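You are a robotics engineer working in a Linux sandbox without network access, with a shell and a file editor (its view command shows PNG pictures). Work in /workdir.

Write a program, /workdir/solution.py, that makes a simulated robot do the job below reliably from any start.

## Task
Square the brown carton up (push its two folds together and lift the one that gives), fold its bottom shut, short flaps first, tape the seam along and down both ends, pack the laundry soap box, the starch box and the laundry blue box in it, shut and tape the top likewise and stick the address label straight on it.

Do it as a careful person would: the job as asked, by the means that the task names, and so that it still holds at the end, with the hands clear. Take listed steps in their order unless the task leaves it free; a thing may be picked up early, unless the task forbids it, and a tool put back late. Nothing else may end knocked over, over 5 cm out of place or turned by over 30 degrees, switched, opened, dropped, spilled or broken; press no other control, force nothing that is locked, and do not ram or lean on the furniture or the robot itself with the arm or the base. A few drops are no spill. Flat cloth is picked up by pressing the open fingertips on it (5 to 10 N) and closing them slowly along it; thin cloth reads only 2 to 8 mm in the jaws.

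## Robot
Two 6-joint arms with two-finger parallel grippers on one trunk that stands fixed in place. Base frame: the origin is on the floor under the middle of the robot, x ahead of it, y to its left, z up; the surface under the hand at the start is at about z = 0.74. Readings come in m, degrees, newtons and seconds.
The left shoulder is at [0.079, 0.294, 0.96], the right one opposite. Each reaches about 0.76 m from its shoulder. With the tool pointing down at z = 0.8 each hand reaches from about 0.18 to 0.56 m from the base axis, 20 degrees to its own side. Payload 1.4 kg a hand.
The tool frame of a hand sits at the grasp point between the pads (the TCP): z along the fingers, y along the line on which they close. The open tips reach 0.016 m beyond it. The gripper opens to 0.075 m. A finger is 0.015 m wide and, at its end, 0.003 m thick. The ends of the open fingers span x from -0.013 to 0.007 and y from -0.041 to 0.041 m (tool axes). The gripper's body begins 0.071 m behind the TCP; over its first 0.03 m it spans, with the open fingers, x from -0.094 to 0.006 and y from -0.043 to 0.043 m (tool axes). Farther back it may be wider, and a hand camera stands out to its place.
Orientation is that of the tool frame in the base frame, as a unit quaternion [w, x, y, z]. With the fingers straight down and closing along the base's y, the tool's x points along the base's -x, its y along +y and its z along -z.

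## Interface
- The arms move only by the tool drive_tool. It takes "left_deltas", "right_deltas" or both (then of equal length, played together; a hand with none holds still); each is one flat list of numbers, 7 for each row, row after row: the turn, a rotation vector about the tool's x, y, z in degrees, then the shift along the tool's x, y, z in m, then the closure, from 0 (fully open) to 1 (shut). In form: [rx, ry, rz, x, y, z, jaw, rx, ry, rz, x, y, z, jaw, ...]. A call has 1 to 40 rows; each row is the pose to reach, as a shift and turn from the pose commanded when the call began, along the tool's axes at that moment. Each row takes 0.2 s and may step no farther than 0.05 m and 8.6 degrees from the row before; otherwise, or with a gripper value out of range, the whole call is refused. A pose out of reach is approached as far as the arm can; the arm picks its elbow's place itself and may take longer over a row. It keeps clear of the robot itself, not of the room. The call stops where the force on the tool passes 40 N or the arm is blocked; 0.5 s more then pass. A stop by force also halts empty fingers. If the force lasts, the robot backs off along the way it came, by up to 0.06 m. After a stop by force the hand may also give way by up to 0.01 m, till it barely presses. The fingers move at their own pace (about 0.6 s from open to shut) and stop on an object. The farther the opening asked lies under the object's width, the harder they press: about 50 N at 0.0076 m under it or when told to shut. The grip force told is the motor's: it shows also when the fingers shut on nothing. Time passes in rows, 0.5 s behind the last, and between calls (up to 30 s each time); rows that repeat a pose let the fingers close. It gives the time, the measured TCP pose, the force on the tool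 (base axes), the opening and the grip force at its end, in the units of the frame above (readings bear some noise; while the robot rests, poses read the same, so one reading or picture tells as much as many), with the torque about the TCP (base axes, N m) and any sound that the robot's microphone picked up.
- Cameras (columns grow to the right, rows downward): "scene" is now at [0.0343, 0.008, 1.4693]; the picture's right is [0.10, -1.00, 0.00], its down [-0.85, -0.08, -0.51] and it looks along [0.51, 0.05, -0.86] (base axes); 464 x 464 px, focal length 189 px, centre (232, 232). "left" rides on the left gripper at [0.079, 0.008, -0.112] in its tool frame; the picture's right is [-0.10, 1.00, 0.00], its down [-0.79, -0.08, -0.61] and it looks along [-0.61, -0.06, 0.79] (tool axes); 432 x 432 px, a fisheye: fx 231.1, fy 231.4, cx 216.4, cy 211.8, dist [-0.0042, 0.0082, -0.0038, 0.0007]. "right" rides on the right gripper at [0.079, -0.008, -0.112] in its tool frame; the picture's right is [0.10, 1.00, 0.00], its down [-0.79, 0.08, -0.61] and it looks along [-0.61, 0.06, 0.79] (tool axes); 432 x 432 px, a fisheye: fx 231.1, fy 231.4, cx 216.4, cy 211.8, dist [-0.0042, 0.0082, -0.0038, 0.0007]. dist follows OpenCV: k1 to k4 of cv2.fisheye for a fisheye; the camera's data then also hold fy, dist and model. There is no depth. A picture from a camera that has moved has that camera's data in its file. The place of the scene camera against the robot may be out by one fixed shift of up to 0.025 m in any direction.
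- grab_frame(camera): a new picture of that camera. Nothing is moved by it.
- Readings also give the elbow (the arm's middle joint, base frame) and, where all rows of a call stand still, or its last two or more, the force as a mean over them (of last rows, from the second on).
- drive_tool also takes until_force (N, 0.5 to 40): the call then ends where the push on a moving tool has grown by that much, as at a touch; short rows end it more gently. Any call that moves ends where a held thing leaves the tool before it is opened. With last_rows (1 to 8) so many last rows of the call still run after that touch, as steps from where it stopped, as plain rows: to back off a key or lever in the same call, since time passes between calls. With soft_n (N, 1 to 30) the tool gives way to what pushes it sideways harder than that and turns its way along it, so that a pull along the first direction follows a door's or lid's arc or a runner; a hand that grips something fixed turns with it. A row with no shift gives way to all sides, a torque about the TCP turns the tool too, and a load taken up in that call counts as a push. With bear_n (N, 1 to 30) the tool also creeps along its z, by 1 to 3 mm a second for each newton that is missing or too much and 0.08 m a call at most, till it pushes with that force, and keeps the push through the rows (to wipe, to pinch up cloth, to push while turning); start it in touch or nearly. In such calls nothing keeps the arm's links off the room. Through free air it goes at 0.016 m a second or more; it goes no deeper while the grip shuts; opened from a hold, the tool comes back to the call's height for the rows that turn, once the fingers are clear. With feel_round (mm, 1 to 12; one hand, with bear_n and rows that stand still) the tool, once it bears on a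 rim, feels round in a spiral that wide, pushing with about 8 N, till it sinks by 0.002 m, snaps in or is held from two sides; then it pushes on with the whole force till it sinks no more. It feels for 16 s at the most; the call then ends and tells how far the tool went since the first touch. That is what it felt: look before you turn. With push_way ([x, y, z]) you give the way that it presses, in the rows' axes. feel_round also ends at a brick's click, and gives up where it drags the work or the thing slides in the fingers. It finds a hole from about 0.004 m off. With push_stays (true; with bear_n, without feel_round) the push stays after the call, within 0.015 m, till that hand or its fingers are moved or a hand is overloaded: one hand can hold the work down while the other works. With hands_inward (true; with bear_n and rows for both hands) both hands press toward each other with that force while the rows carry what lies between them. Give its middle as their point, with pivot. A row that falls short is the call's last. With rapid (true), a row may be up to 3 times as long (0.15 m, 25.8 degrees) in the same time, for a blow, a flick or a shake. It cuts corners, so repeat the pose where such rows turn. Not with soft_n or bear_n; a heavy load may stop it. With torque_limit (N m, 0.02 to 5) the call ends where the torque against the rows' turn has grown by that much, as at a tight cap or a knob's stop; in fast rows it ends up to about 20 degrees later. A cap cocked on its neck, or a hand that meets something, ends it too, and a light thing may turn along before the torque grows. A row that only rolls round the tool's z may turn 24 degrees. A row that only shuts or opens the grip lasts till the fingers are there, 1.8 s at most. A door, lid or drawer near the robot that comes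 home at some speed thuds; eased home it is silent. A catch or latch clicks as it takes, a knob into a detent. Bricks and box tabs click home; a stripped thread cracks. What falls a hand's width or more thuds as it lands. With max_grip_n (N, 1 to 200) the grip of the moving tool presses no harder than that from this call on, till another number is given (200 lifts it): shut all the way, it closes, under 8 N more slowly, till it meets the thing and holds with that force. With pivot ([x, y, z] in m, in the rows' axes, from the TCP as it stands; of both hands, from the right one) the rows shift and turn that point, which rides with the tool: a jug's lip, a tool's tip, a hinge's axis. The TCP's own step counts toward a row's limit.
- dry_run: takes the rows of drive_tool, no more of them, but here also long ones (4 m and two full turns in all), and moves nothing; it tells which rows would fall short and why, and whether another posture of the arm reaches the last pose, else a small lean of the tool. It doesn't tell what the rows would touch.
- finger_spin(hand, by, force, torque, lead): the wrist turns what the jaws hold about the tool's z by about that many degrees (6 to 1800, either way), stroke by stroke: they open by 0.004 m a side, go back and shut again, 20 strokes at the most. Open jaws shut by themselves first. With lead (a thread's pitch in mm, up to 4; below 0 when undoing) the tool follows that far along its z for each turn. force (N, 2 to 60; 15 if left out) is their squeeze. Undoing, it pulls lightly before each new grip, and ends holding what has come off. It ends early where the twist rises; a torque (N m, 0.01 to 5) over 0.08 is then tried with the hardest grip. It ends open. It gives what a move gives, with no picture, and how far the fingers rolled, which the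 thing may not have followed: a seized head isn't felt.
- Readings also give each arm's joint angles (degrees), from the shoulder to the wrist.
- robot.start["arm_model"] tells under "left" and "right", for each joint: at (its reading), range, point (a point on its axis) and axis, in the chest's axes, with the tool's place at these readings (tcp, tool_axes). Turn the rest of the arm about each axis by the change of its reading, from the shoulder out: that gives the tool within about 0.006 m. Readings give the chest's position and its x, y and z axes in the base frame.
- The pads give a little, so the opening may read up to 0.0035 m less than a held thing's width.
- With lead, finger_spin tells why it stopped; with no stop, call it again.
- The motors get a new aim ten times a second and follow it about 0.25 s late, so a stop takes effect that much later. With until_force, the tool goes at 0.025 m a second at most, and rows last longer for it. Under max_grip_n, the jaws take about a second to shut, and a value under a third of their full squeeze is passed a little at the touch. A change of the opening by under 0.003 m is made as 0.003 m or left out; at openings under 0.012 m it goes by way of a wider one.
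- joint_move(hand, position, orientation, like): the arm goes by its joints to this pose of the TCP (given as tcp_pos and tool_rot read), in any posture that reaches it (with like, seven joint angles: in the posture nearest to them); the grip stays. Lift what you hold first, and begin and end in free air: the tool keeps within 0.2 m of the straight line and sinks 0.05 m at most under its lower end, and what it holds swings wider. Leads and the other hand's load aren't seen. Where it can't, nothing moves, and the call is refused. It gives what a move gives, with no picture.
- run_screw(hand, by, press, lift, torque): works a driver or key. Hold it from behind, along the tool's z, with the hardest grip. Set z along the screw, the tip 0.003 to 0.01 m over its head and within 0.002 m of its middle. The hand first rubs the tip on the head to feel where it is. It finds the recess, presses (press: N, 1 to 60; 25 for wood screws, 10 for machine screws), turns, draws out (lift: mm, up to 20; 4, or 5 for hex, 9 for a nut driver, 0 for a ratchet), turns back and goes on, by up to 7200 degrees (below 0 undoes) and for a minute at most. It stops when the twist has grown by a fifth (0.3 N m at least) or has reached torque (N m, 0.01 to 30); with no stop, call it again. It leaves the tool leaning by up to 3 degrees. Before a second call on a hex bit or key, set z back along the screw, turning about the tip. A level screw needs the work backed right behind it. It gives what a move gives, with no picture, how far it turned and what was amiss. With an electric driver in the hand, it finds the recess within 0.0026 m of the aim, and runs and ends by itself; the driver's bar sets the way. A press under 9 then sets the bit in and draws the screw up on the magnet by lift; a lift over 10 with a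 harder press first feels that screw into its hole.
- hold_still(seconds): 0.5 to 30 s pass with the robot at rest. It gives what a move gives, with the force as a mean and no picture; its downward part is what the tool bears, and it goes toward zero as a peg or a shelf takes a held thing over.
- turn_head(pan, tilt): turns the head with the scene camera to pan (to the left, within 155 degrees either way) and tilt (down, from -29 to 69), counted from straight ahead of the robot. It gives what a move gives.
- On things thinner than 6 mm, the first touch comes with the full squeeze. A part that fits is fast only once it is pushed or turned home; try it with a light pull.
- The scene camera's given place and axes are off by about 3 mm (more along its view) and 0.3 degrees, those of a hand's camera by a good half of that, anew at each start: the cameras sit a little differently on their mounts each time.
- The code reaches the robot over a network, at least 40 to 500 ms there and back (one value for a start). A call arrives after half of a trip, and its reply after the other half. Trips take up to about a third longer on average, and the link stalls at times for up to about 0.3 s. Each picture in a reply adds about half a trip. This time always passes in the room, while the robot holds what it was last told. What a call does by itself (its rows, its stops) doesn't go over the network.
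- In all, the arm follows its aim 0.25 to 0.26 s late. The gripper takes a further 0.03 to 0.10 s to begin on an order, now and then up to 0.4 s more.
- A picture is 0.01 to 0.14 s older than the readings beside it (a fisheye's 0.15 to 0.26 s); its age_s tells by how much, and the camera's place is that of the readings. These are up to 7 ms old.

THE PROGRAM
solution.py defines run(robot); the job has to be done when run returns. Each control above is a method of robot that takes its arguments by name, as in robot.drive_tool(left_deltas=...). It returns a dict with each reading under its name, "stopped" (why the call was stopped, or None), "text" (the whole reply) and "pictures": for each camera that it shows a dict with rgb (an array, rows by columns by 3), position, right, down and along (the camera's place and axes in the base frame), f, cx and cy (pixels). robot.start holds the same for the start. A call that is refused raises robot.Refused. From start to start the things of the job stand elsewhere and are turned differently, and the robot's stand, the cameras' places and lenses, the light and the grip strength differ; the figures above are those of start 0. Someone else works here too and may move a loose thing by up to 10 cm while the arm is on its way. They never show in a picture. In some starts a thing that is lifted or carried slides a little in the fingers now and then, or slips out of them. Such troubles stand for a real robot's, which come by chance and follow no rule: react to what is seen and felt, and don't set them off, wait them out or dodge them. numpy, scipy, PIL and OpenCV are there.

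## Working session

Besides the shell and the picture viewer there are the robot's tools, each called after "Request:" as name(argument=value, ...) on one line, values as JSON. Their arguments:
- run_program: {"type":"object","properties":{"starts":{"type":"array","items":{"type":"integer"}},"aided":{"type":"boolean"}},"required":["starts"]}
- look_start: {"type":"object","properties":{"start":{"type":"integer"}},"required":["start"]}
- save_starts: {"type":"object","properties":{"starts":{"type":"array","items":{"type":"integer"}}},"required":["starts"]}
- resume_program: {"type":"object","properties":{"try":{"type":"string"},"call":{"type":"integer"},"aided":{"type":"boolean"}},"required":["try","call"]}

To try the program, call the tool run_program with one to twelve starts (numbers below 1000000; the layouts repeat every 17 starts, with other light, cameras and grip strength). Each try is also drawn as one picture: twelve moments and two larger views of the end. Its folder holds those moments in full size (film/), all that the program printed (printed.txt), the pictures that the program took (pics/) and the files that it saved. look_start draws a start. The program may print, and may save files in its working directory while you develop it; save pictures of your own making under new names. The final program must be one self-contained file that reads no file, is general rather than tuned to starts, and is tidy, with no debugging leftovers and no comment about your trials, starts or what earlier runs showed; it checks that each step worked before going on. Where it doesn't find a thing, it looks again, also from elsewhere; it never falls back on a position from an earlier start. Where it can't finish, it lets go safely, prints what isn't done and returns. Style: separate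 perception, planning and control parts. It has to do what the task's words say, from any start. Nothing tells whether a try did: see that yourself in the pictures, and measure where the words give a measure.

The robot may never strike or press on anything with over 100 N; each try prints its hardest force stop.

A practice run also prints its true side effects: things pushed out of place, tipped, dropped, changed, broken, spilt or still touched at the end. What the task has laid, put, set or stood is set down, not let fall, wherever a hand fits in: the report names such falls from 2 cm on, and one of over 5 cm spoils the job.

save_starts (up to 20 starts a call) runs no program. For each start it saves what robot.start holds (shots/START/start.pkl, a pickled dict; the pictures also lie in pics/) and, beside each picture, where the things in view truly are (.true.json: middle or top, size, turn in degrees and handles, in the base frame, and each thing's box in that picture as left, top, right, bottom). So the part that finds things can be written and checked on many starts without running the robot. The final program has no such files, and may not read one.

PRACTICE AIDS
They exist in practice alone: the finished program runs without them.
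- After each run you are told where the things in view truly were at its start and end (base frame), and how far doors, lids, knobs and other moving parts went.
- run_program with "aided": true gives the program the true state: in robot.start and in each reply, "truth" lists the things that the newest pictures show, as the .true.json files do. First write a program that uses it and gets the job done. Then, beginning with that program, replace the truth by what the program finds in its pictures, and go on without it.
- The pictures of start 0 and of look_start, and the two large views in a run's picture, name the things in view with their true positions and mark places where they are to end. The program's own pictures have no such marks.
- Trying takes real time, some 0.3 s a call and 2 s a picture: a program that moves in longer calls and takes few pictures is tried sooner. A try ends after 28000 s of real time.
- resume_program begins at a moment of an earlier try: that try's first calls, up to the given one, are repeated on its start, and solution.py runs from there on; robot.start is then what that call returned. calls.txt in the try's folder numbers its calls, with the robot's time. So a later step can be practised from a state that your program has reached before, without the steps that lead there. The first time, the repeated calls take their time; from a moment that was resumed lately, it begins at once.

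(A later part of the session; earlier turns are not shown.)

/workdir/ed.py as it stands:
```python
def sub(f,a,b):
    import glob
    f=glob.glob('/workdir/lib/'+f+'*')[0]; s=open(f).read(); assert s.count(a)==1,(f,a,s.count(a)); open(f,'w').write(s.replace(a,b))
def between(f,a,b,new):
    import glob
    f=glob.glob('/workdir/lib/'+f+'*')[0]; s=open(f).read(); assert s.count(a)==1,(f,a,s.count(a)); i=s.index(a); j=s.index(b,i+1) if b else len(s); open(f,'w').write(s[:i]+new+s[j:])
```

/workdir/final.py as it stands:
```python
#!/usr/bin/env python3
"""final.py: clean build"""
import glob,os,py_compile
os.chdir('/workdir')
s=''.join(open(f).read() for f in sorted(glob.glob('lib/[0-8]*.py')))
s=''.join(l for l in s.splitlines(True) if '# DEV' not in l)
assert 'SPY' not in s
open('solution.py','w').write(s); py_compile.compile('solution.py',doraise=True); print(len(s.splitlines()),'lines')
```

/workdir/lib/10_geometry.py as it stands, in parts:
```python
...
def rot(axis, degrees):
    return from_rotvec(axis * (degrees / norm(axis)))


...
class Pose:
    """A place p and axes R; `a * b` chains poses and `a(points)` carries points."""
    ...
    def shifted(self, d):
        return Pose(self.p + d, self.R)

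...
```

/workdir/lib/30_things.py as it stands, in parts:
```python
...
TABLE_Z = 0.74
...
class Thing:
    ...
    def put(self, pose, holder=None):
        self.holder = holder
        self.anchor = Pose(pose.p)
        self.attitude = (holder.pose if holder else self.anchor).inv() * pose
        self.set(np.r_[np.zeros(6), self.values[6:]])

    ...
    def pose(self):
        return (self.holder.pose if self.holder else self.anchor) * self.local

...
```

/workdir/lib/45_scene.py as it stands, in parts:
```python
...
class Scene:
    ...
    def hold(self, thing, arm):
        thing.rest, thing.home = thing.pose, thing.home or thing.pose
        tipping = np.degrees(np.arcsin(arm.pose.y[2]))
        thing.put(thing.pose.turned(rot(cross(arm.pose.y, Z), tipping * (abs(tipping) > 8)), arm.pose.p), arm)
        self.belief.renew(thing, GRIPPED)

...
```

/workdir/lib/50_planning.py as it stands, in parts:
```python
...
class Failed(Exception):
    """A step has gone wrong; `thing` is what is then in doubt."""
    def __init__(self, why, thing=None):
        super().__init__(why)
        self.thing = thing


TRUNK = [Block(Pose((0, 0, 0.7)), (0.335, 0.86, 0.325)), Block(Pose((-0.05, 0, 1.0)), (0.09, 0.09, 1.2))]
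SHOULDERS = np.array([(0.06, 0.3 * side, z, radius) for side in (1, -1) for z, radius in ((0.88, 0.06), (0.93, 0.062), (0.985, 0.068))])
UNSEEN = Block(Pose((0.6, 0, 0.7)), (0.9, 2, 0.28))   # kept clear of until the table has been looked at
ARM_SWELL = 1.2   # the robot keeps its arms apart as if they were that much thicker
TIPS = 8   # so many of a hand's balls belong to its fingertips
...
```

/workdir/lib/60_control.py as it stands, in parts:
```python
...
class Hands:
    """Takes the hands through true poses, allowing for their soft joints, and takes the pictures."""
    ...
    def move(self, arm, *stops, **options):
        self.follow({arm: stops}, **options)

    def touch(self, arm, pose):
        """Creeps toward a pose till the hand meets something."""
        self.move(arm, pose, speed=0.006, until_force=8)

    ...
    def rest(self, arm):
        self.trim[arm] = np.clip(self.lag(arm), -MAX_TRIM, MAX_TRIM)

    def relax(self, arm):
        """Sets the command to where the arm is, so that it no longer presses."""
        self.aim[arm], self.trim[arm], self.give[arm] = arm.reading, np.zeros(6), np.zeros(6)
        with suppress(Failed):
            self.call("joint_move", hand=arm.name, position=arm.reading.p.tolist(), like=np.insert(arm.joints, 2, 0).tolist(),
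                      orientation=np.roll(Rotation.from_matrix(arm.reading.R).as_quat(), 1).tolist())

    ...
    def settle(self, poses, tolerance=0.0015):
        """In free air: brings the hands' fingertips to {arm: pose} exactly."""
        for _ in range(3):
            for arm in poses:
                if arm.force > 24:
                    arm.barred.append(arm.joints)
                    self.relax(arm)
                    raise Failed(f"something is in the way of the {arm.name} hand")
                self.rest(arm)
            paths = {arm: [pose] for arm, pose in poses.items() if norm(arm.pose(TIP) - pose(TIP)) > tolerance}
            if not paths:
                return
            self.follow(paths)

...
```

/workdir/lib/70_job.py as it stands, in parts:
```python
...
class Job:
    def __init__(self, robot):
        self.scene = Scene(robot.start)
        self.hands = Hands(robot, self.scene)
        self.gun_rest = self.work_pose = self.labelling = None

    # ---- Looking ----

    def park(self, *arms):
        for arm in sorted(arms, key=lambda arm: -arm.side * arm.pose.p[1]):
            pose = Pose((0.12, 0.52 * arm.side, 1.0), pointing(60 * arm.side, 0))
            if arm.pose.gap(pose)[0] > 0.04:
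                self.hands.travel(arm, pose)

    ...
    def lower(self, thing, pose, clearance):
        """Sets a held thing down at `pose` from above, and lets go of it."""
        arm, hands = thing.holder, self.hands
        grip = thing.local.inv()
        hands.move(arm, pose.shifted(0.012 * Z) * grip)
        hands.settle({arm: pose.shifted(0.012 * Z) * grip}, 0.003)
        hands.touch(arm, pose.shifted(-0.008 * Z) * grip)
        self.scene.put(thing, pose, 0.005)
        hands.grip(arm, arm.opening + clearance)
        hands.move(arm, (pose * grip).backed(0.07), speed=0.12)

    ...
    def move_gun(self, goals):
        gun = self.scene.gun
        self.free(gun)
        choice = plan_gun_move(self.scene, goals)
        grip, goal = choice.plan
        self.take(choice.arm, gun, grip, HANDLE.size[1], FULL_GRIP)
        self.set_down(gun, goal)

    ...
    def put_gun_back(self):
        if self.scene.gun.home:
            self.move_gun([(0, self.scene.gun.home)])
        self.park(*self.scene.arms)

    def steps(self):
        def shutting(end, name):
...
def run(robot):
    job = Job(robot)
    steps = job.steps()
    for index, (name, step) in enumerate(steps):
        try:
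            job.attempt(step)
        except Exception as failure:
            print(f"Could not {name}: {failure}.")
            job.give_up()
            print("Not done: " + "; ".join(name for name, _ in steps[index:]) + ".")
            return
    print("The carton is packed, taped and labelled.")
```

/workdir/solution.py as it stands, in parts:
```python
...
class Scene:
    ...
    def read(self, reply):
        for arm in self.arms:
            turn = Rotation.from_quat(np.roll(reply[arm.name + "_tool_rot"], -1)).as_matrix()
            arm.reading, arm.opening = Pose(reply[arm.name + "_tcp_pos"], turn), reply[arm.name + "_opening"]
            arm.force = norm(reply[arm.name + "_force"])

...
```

View /workdir/v/m.png

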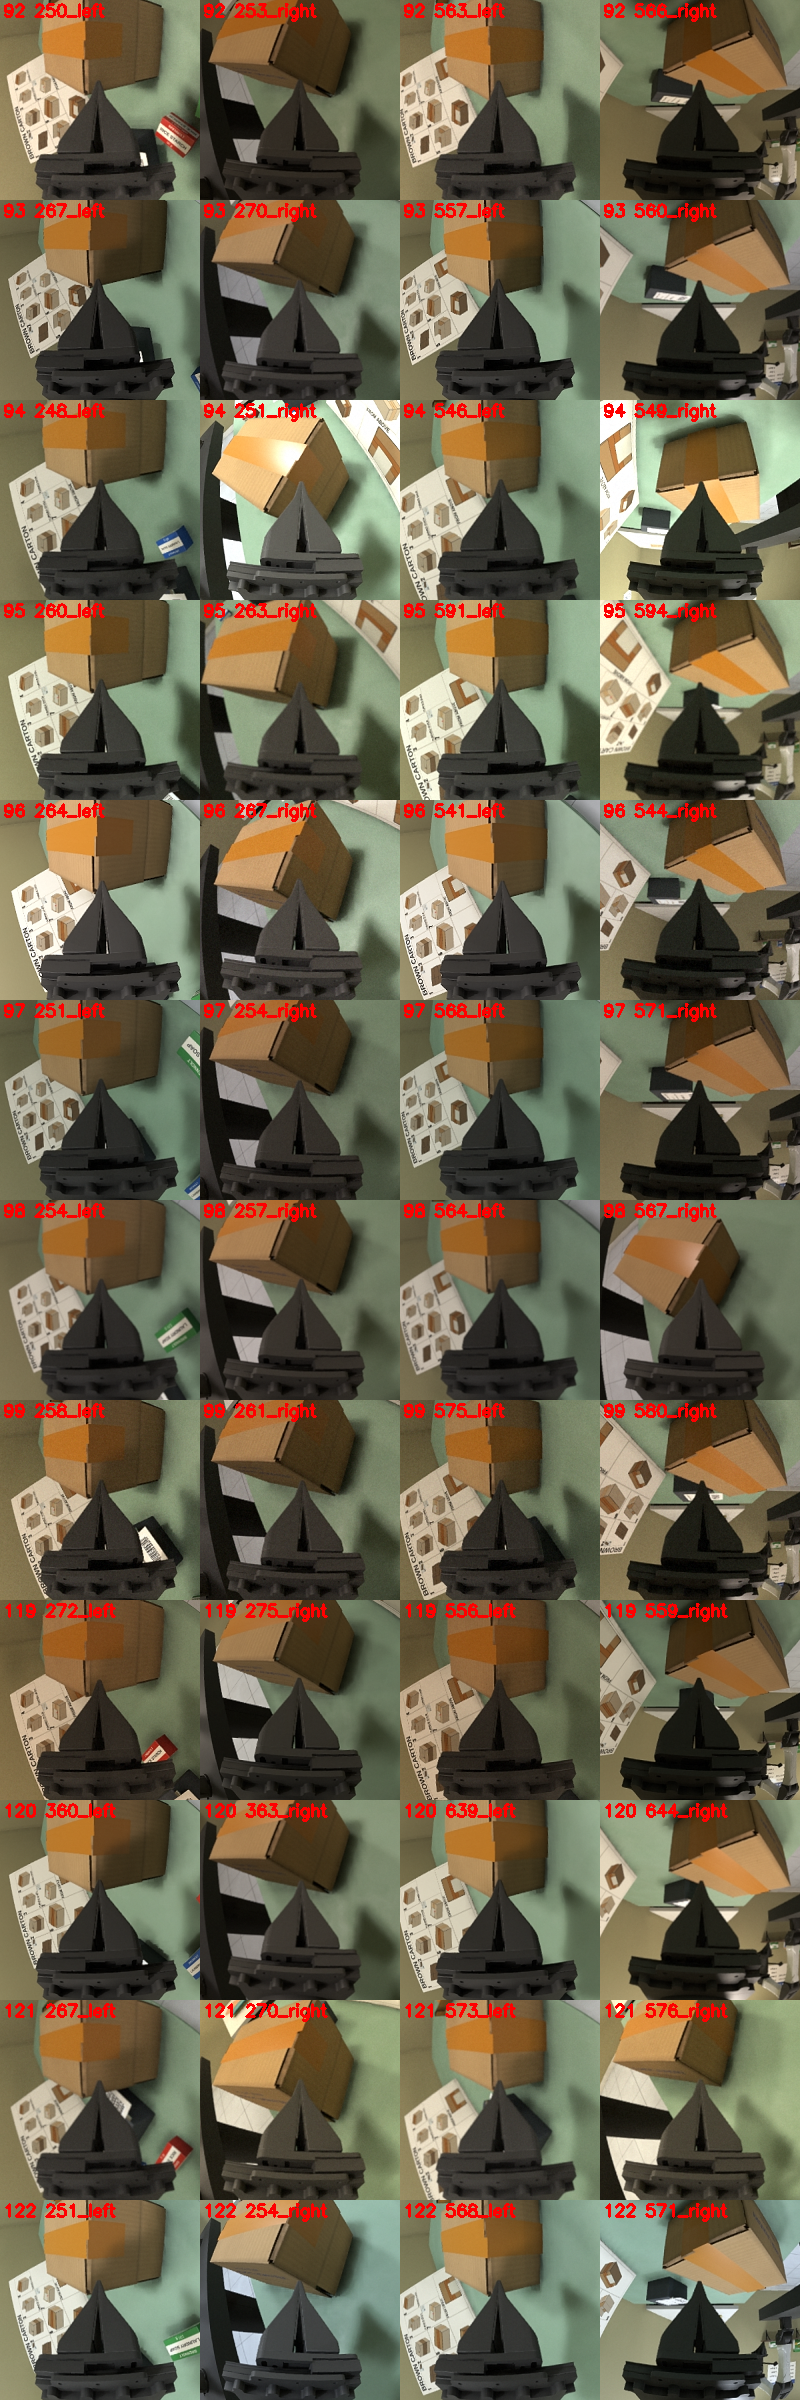

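View /workdir/v/lab.png

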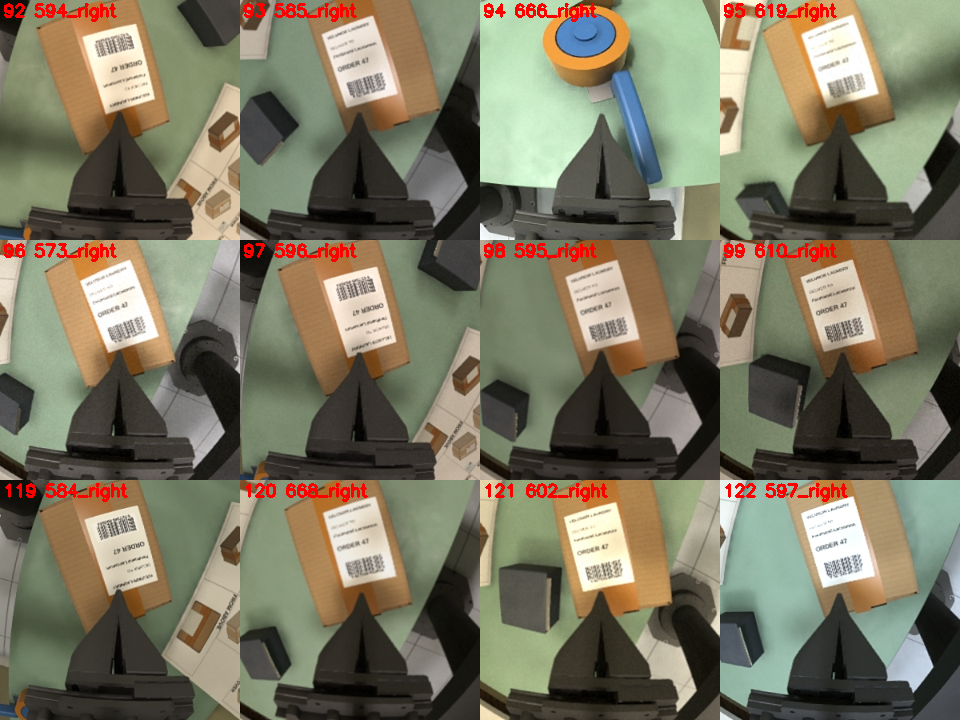

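View /workdir/v/in.png

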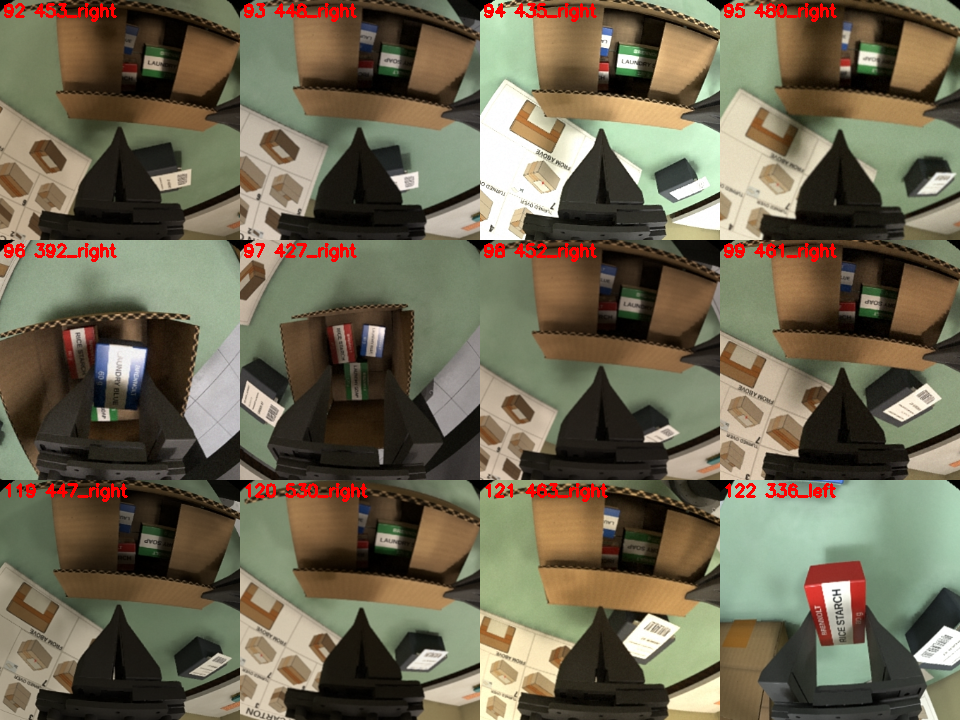

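```bash
cd /workdir && grep -n "barred" lib/*.py; cat chk3.py; cat slips.py | head -30; sed -n 245,258p lib/70_job.py
```

```text
lib/20_arm.py:45:        self.barred = []   # postures in which it has been stopped in the present step
lib/50_planning.py:135:        cost += 14 * lack(margin, 15) + sum(25 * lack(np.abs(postures - barred).max(axis=1).min(), 20) for barred in arm.barred)
lib/60_control.py:68:                    arm.barred += [arm.joints] * (not dropped and f"{arm.name} hand" in reply["stopped"])
lib/60_control.py:72:                    arm.barred.append(arm.joints)
lib/60_control.py:135:                    arm.barred.append(arm.joints)
lib/70_job.py:148:            arm.barred.clear()
#!/usr/bin/env python3
"""chk3.py RUN n...: the right camera's look after each release inside the carton (last one) and the last scene view with the top open"""
import sys,glob,os,cv2,numpy as np,json
S=int(os.environ.get('S',300)); ims=[]
for n in sys.argv[2:]:
    d=f'runs/{sys.argv[1]}_start{n}'
    fs=sorted(glob.glob(d+'/pics/*.png'),key=lambda f:int(os.path.basename(f).split('_')[0]))
    best=(-1,None)
    for f in fs[len(fs)//2:]:
        if 'scene' in f: continue
        im=cv2.imread(f); h=cv2.cvtColor(im,cv2.COLOR_BGR2HSV).astype(int)
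        brown=((h[...,0]>7)&(h[...,0]<26)&(h[...,1]>80)&(h[...,2]>25)).astype(np.uint8)
        brown=cv2.morphologyEx(brown,cv2.MORPH_OPEN,np.ones((5,5),np.uint8))
        k,lab,st,_=cv2.connectedComponentsWithStats(brown)
        if k<2: continue
        i=1+np.argmax(st[1:,4]); 
        if st[i,4]<12000: continue
        m=np.zeros(brown.shape,np.uint8); cv2.fillConvexPoly(m,cv2.convexHull(np.argwhere(lab==i)[:,::-1].astype(np.int32)),1); m=m>0
        red=(((h[...,0]<5)|(h[...,0]>172))&(h[...,1]>150)&(h[...,2]>40)&m).sum()
        blue=((h[...,0]>98)&(h[...,0]<125)&(h[...,1]>110)&(h[...,2]>35)&m).sum()
        green=((h[...,0]>44)&(h[...,0]<85)&(h[...,1]>135)&(h[...,2]>25)&m).sum()
        s=min(red,blue,green)
        if s>60 or s>best[0]: best=(min(s,61),f)
    f=best[1]
    im=cv2.resize(cv2.imread(f)[0:340,46:386],(S,S)); cv2.putText(im,f'{n} '+os.path.basename(f)[:-4],(3,16),0,0.55,(0,0,255),2); ims.append(im)
while len(ims)%4: ims.append(ims[0]*0)
cv2.imwrite('v/in.png',np.vstack([np.hstack(ims[i:i+4]) for i in range(0,len(ims),4)]))
#!/usr/bin/env python3
"""slips.py RUN n...: the last picture before each recovery and the first after it"""
import sys,glob,os,cv2,numpy as np
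S=200; ims=[]
for n in sys.argv[2:]:
    d=f'runs/{sys.argv[1]}_start{n}'; calls=[l.split() for l in open(d+'/calls.txt')]
    fs=sorted(glob.glob(d+'/pics/*.png'),key=lambda f:int(os.path.basename(f).split('_')[0]))[3:]
    grabs=[i for i,c in enumerate(calls) if c[3]=='grab_frame']
    if len(fs)!=len(grabs): print(n,len(fs),len(grabs))
    for i,c in enumerate(calls):
        if c[3]=='hold_still' and float(c[1])-float(calls[i-1][1])<3.2:
            k=np.searchsorted(grabs,i)
            for f in fs[k-1:k+1]:
                im=cv2.imread(f); im=im[110:380,100:370] if 'scene' in f else im[20:360,46:386]
                im=cv2.resize(im,(S,S),interpolation=cv2.INTER_AREA); cv2.putText(im,f'{n} c{c[0]} '+os.path.basename(f)[:-4],(3,14),0,0.5,(0,0,255),2); ims.append(im)
while len(ims)%6: ims.append(ims[0]*0)
cv2.imwrite('v/m.png',np.vstack([np.hstack(ims[i:i+6]) for i in range(0,len(ims),6)]))
        for _ in range(DRAGS):
            choice = plan_freeing(self.scene, thing)
            if choice.plan is None:
                break
            self.drag(thing, choice)

    def move_gun(self, goals):
        gun = self.scene.gun
        self.free(gun)
        choice = plan_gun_move(self.scene, goals)
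        grip, goal = choice.plan
        self.take(choice.arm, gun, grip, HANDLE.size[1], FULL_GRIP)
        self.set_down(gun, goal)
```

```bash
cd /workdir && cat > e_.py <<'E'
from ed import *
sub('50','''        self.thing = thing

''','''        self.thing = thing


class Obstructed(Failed):
    """A hand has met something where it was to be in free air."""

''')
sub('60','''raise Failed(f"something is in the way of the {arm.name} hand")''','''raise Obstructed(f"something is in the way of the {arm.name} hand")''')
sub('70','''        hands.settle({arm: pose.shifted(0.012 * Z) * grip}, 0.003)
        hands.touch(arm, pose.shifted(-0.008 * Z) * grip)
''','''        with suppress(Obstructed):   # it hangs lower than was thought, and has met the table already
            hands.settle({arm: pose.shifted(0.012 * Z) * grip}, 0.003)
            hands.touch(arm, pose.shifted(-0.008 * Z) * grip)
''')
sub('70','''        self.gun_rest = self.work_pose = self.labelling = None
''','''        self.gun_rest = self.work_pose = self.labelling = None
        self.gun_is_back = False
''')
sub('70','''            self.move_gun([(0, self.scene.gun.home)])
        self.park(*self.scene.arms)
''','''            self.move_gun([(0, self.scene.gun.home)])
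        self.park(*self.scene.arms)
        self.gun_is_back = True
''')
sub('70','''            print("Not done: " + "; ".join(name for name, _ in steps[index:]) + ".")
''','''            for undone, _ in steps[index:-1] if job.gun_is_back else steps[index:]:
                print(f"Not done: {undone}.")
''')
E
python3 e_.py && diff -r lib old/lib_115; cat exp/e50.py; cat mk.py; grep -n "def hold" -A12 lib/45_scene.py
```

```text
diff -r lib/50_planning.py old/lib_115/50_planning.py
15,18d14
< class Obstructed(Failed):
<     """A hand has met something where it was to be in free air."""
< 
< 
diff -r lib/60_control.py old/lib_115/60_control.py
137c137
<                     raise Obstructed(f"something is in the way of the {arm.name} hand")
---
>                     raise Failed(f"something is in the way of the {arm.name} hand")
diff -r lib/70_job.py old/lib_115/70_job.py
34d33
<         self.gun_is_back = False
186,188c185,186
<         with suppress(Obstructed):   # it hangs lower than was thought, and has met the table already
<             hands.settle({arm: pose.shifted(0.012 * Z) * grip}, 0.003)
<             hands.touch(arm, pose.shifted(-0.008 * Z) * grip)
---
>         hands.settle({arm: pose.shifted(0.012 * Z) * grip}, 0.003)
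>         hands.touch(arm, pose.shifted(-0.008 * Z) * grip)
770d767
<         self.gun_is_back = True
803,804c800
<             for undone, _ in steps[index:-1] if job.gun_is_back else steps[index:]:
<                 print(f"Not done: {undone}.")
---
>             print("Not done: " + "; ".join(name for name, _ in steps[index:]) + ".")

def experiment(job):
    S=job.scene; H=job.hands; R=S.right
    S.put(S.carton,standing(vec(0.42,-0.14),126,BOTTOM),0.008); S.carton.values[SQUARE]=89
    for w in range(4): S.expect(S.carton.slot(BOTTOM,w),88 if w in SHORT_WALLS else 48,8); S.carton.worked.add((BOTTOM,w))
    job.survey([t for t in S.marks if t is not S.carton],True,S.boxes)
    job.work_pose=S.carton.pose
    grip=Hands.grip
    def told(h,arm,opening,force=FULL_GRIP):
        grip(h,arm,opening,force)
        if S.held_by(R) and force in (*LOOSENING,FULL_GRIP) and opening==0:
            h.picture(R); t=SPY.seen.get('blue tape gun')
            if t: inv=R.reading.inv(); SPY.say('force',force,'centre',inv(np.array(t['centre']))*1000,'handle',inv(np.array(t['handles'][0]))*1000,'tilt',t['tilt'])
    Hands.grip=told
    job.recover(S.gun); job.attempt(job.ready_gun); SPY.say('gun',S.gun.pose.p,yaw_of(S.gun.pose.x),S.gun.way)
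#!/usr/bin/env python3
"""mk.py last retry [run:step ...]: dev build"""
import sys,glob,base64,os,py_compile
os.chdir('/workdir'); saved=[]
for a in sys.argv[3:]:
    r,k=a.split(':'); d=glob.glob(f'runs/{r}*')[0]
    _,n,t=[l.split() for l in open(d+'/s/index') if l.split()[0]==k][0]; saved.append((float(t),base64.b64encode(open(f'{d}/s/{k}','rb').read()).decode())); print(d,'call',n)
s=''.join(open(f).read() for f in sorted(glob.glob('lib/[0-8]*.py')))+f'\nFINE,LAST,RETRY,SAVED=[{os.environ.get("FINE","")}],{sys.argv[1]},{sys.argv[2]},{saved!r}\n'+open('lib/99_dev.py').read()+(open(os.environ['EXP']).read() if 'EXP' in os.environ else '')
open('solution.py','w').write(s); py_compile.compile('solution.py',doraise=True)
51:    def hold(self, thing, arm):
52-        thing.rest, thing.home = thing.pose, thing.home or thing.pose
53-        tipping = np.degrees(np.arcsin(arm.pose.y[2]))
54-        thing.put(thing.pose.turned(rot(cross(arm.pose.y, Z), tipping * (abs(tipping) > 8)), arm.pose.p), arm)
55-        self.belief.renew(thing, GRIPPED)
56-
57-    def empty_feeder(self):
58-        self.feeder.own_parts, self.marks[self.feeder] = self.feeder.own_parts[:1], DARK
59-
60-    def expect(self, slot, angle, doubt):
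61-        """Tells what an angle of the carton should now be."""
62-        self.carton.values[slot] = angle
63-        self.belief.renew(self.carton, [doubt], slot)
```

```bash
cd /workdir && cat > exp/e51.py <<'E'

def experiment(job):
    S=job.scene; H=job.hands; R=S.right; g=S.gun
    H.jaw[R]=0
    home=Pose((0.388,-0.403,TABLE_Z+g.height),rot(Z,5))
    S.put(g,home.shifted(0.02*Z),0.003); S.hold(g,R)
    H.relax(R); H.move(R,R.pose.shifted(0.06*Z)); H.rest(R)
    settle=Hands.settle
    def told(h,*a):
        try: settle(h,*a); print('settled, force',R.force)
        except Obstructed as e: print('obstructed',e,R.force); raise
    Hands.settle=told
    job.lower(g,home,0.025); print('after',R.force,R.pose.p,R.opening)
E
EXP=exp/e51.py ./mk.py 30 1 && tail -42 lib/99_dev.py
```

```text
                cv2.circle(im, tuple(int(v * 16) for v in (p + 0.5) * 1.5 - 0.5), 14, ((0, 255, 255) if b else (255, 255, 0)) if m > 0.5 else (255, 0, 0) if b else (255, 0, 255), -1, cv2.LINE_AA, 4)
        cv2.imwrite(f'k/{S.n:03d}.jpg', im[..., ::-1]); return seen
    def playing(hands, rows, **options):
        before = {arm: arm.joints for arm in rows}; play(hands, rows, **options)
        for arm, steps in rows.items():
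            J = [arm.joints_read(p) for p, _ in steps[-6:]]
            open('lag.txt', 'a').write(f"{S.n} {arm.side} {r_(arm.joints, 2)} {r_(J[-1] - arm.joints, 2)} {r_(J[-1] - J[0], 2)} {r_(hands.give[arm], 2)}\n")
    Scene.absorb, Hands.play = absorbing, playing
    for name in [n for n in globals() if n.startswith('plan_')]:
        def told(*a, f=globals()[name], name=name, **k):
            top = not S.busy; S.busy = True; t = time.time()
            try: r = f(*a, **k)
            finally: S.busy = not top
            cs = [r] if isinstance(r, Choice) else [c for x in r for c in (x if isinstance(x, list) else [x]) if isinstance(c, Choice)]
            if top and name == 'plan_work_place': S.say('goal', r.plan.goal.p, round(yaw_of(r.plan.goal.x)))
            if top: S.say(name, *[f"{c.arm and c.arm.name} c{c.cost:.1f} " + ' '.join(f'{k}={v:.3g}' for k, v in (c.values or {}).items() if np.isscalar(v)) for c in cs], f'({time.time() - t:.0f}s)')
            return r
        globals()[name] = told
def run(robot):
    S = Spy(robot); S.busy = False; first = 0; st = robot.start
    if SAVED and st['time_s'] > 1:
        off = lambda s: abs(s[3] - st['time_s']) / 1000 + sum(norm(a.reading.p - st[a.name + '_tcp_pos']) for a in s[2].scene.arms)
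        best = min(((*thaw(base64.b64decode(b), S), t) for t, b in SAVED), key=off); S.n, first, job, _ = best; S.say('state off', round(off(best), 4))
    else:
        if 'left' not in st.get('pictures', {}) or 'right' not in st.get('pictures', {}):
            r = robot.hold_still(seconds=0.5); S.start = dict(r, arm_model=st['arm_model'], pictures={c: robot.grab_frame(camera=c)['pictures'][c] for c in ('left', 'right', 'scene')})
        job = Job(S)
    spy_on(S); globals()['SPY'] = S
    if 'experiment' in globals():
        try: return experiment(job)
        except Exception as e: return S.say('FAILED', repr(e), traceback.format_exc())
    for index, (name, step) in list(enumerate(job.steps()))[first:LAST + 1]:
        open(f's/{index}', 'wb').write(freeze((S.n, index, job))); open('s/index', 'a').write(f'{index} {S.n} {S.time:.1f}\n')
        S.say('=====', index, name, f'real {time.time() - S.t0:.0f}')
        globals()['MAX_ROWS'] = 3 if index in FINE else 40
        try: job.attempt(step) if RETRY else step()
        except Exception as e:
            S.say('FAILED', repr(e), traceback.format_exc() if not isinstance(e, Failed) else ''); print('FAILED', index, name, e)
            for c in ('scene', 'left', 'right'): cv2.imwrite(f'k/end_{c}.jpg', np.asarray(S.grab_frame(camera=c)['pictures'][c]['rgb'])[..., ::-1])
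            return
    open(f's/{index + 1}', 'wb').write(freeze((S.n, index + 1, job))); open('s/index', 'a').write(f'{index + 1} {S.n} {S.time:.1f}\n')
    S.say('===== end', f'real {time.time() - S.t0:.0f}'); print('done', index)
```

Request:
resume_program(try="115_start94", call=540)

```text
start 94: the program ran to its end; ended at 969 s after 11 calls; force stops 0; side effects: none; picture: runs/117_start94/film.png
truly, at the start (base frame, m): brown carton middle [0.389, -0.046, 0.742], turned -104.0 degrees; laundry soap box middle [0.346, 0.198, 0.755], turned -71.0 degrees; brown carton inside top [0.348, -0.036, 0.813], turned -104.0 degrees; starch box middle [0.322, 0.378, 0.758], turned -30.0 degrees; laundry blue box middle [0.469, 0.107, 0.757], turned -4.0 degrees; address label middle [0.52, 0.222, 0.815], turned -98.0 degrees; brown carton front bottom flap middle [0.308, -0.026, 0.742], turned to 0.0 degrees (shut 90.0, open 0.0); brown carton back bottom flap middle [0.275, -0.162, 0.751], turned to 0.0 degrees (shut 90.0, open 0.0); brown carton left bottom flap middle [0.319, 0.002, 0.748], turned to 0.0 degrees (shut 90.0, open 0.0); brown carton back wall middle [0.356, -0.182, 0.751], turned to 178.0 degrees (shut 90.0, open 0.0); brown carton left wall middle [0.396, -0.017, 0.748], turned to 2.0 degrees (shut 90.0, open 0.0); label feeder middle [0.546, 0.219, 0.777], turned -98.0 degrees; brown carton left top flap middle [0.474, -0.035, 0.748], turned to 0.0 degrees (shut 90.0, open 0.0); brown carton front top flap middle [0.471, -0.066, 0.742], turned to 0.0 degrees (shut 90.0, open 0.0); brown carton back top flap middle [0.438, -0.202, 0.751], turned to 0.0 degrees (shut 90.0, open 0.0); blue tape gun middle [0.388,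 -0.403, 0.769], turned 5.0 degrees
truly, at the end (base frame, m): brown carton middle [0.35, -0.198, 0.79], turned 124.0 degrees; address label middle [0.395, -0.172, 0.84], turned -146.0 degrees; blue tape gun middle [0.392, -0.402, 0.769], turned 6.0 degrees; brown carton left wall middle [0.466, -0.241, 0.79], turned to 88.5 degrees (shut 90.0, open 0.0); brown carton left top flap middle [0.445, -0.212, 0.834], turned to 89.9 degrees (shut 90.0, open 0.0); brown carton front top flap middle [0.38, -0.178, 0.838], turned to 90.3 degrees (shut 90.0, open 0.0); brown carton back top flap middle [0.438, -0.135, 0.838], turned to 90.2 degrees (shut 90.0, open 0.0); brown carton right top flap middle [0.373, -0.101, 0.834], turned to 89.9 degrees (shut 90.0, open 0.0); brown carton back wall middle [0.468, -0.115, 0.79], turned to 91.5 degrees (shut 90.0, open 0.0); brown carton right wall middle [0.352, -0.072, 0.79], turned to 88.5 degrees (shut 90.0, open 0.0)
truly, parts that move: brown carton front bottom flap turns from 90 (shut) to 0 (open) degrees: 0 at the start, 0 to 90 on the way, 90 at the end; brown carton back bottom flap turns from 90 (shut) to 0 (open) degrees: 0 at the start, 0 to 0 on the way, 0 at the end; brown carton left bottom flap turns from 90 (shut) to 0 (open) degrees: 0 at the start, 0 to 0 on the way, 0 at the end; brown carton back wall turns from 90 (shut) to 0 (open) degrees: 178 at the start, 91.5 to 178 on the way, 91.5 at the end; brown carton left wall turns from 90 (shut) to 0 (open) degrees: 2 at the start, 2 to 88.5 on the way, 88.5 at the end; brown carton left top flap turns from 90 (shut) to 0 (open) degrees: 0 at the start, 0 to 89.9 on the way, 89.9 at the end; brown carton front top flap turns from 90 (shut) to 0 (open) degrees: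 0 at the start, 0 to 90.3 on the way, 90.3 at the end; brown carton back top flap turns from 90 (shut) to 0 (open) degrees: 0 at the start, 0 to 90.2 on the way, 90.2 at the end
obstructed something is in the way of the right hand 11.479547029391012
after 2.137755832643195 [ 0.343 -0.433  0.836] 0.0468
```

```bash
cd /workdir && ./final.py && grep -n "DEV\|SPY\|truth\|open(" solution.py; diff solution.py old/clean_115.py; tail -5 runs/117_start94/log.txt 2>/dev/null | cut -c1-200
```

```text
2936 lines
1101,1104d1100
< class Obstructed(Failed):
<     """A hand has met something where it was to be in free air."""
< 
< 
2099c2095
<                     raise Obstructed(f"something is in the way of the {arm.name} hand")
---
>                     raise Failed(f"something is in the way of the {arm.name} hand")
2168d2163
<         self.gun_is_back = False
2319,2321c2314,2315
<         with suppress(Obstructed):   # it hangs lower than was thought, and has met the table already
<             hands.settle({arm: pose.shifted(0.012 * Z) * grip}, 0.003)
<             hands.touch(arm, pose.shifted(-0.008 * Z) * grip)
---
>         hands.settle({arm: pose.shifted(0.012 * Z) * grip}, 0.003)
>         hands.touch(arm, pose.shifted(-0.008 * Z) * grip)
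2900d2893
<         self.gun_is_back = True
2933,2934c2926
<             for undone, _ in steps[index:-1] if job.gun_is_back else steps[index:]:
<                 print(f"Not done: {undone}.")
---
>             print("Not done: " + "; ".join(name for name, _ in steps[index:]) + ".")
3 t965 drive R6 R[0.339 -0.436 0.790 F 0 0 17 o21.6] 
4 t966 drive R2 R[0.336 -0.437 0.787 F 5 -1 29 o21.6] 
5 t967 joint hand=right position=[0.3361, -0.4367, 0.7874] like=[-19.951892355210198, 34.03933633545249, 0.0, 108.34769309568554, 42.23189383395095, 95.29762696550462, -25.59473935058881] orientation=
6 t968 drive R1 max_grip_n=200 R[0.336 -0.436 0.789 F -0 0 2 o46.8] 
7 t969 drive R4 R[0.343 -0.433 0.836 F -0 0 -2 o46.8] 
```

```bash
cd /workdir && cp solution.py old/clean_118.py && cp -r lib old/lib_118 && python3 -c "import ast;ast.parse(open('solution.py').read())"
```

```text
(no output)
```

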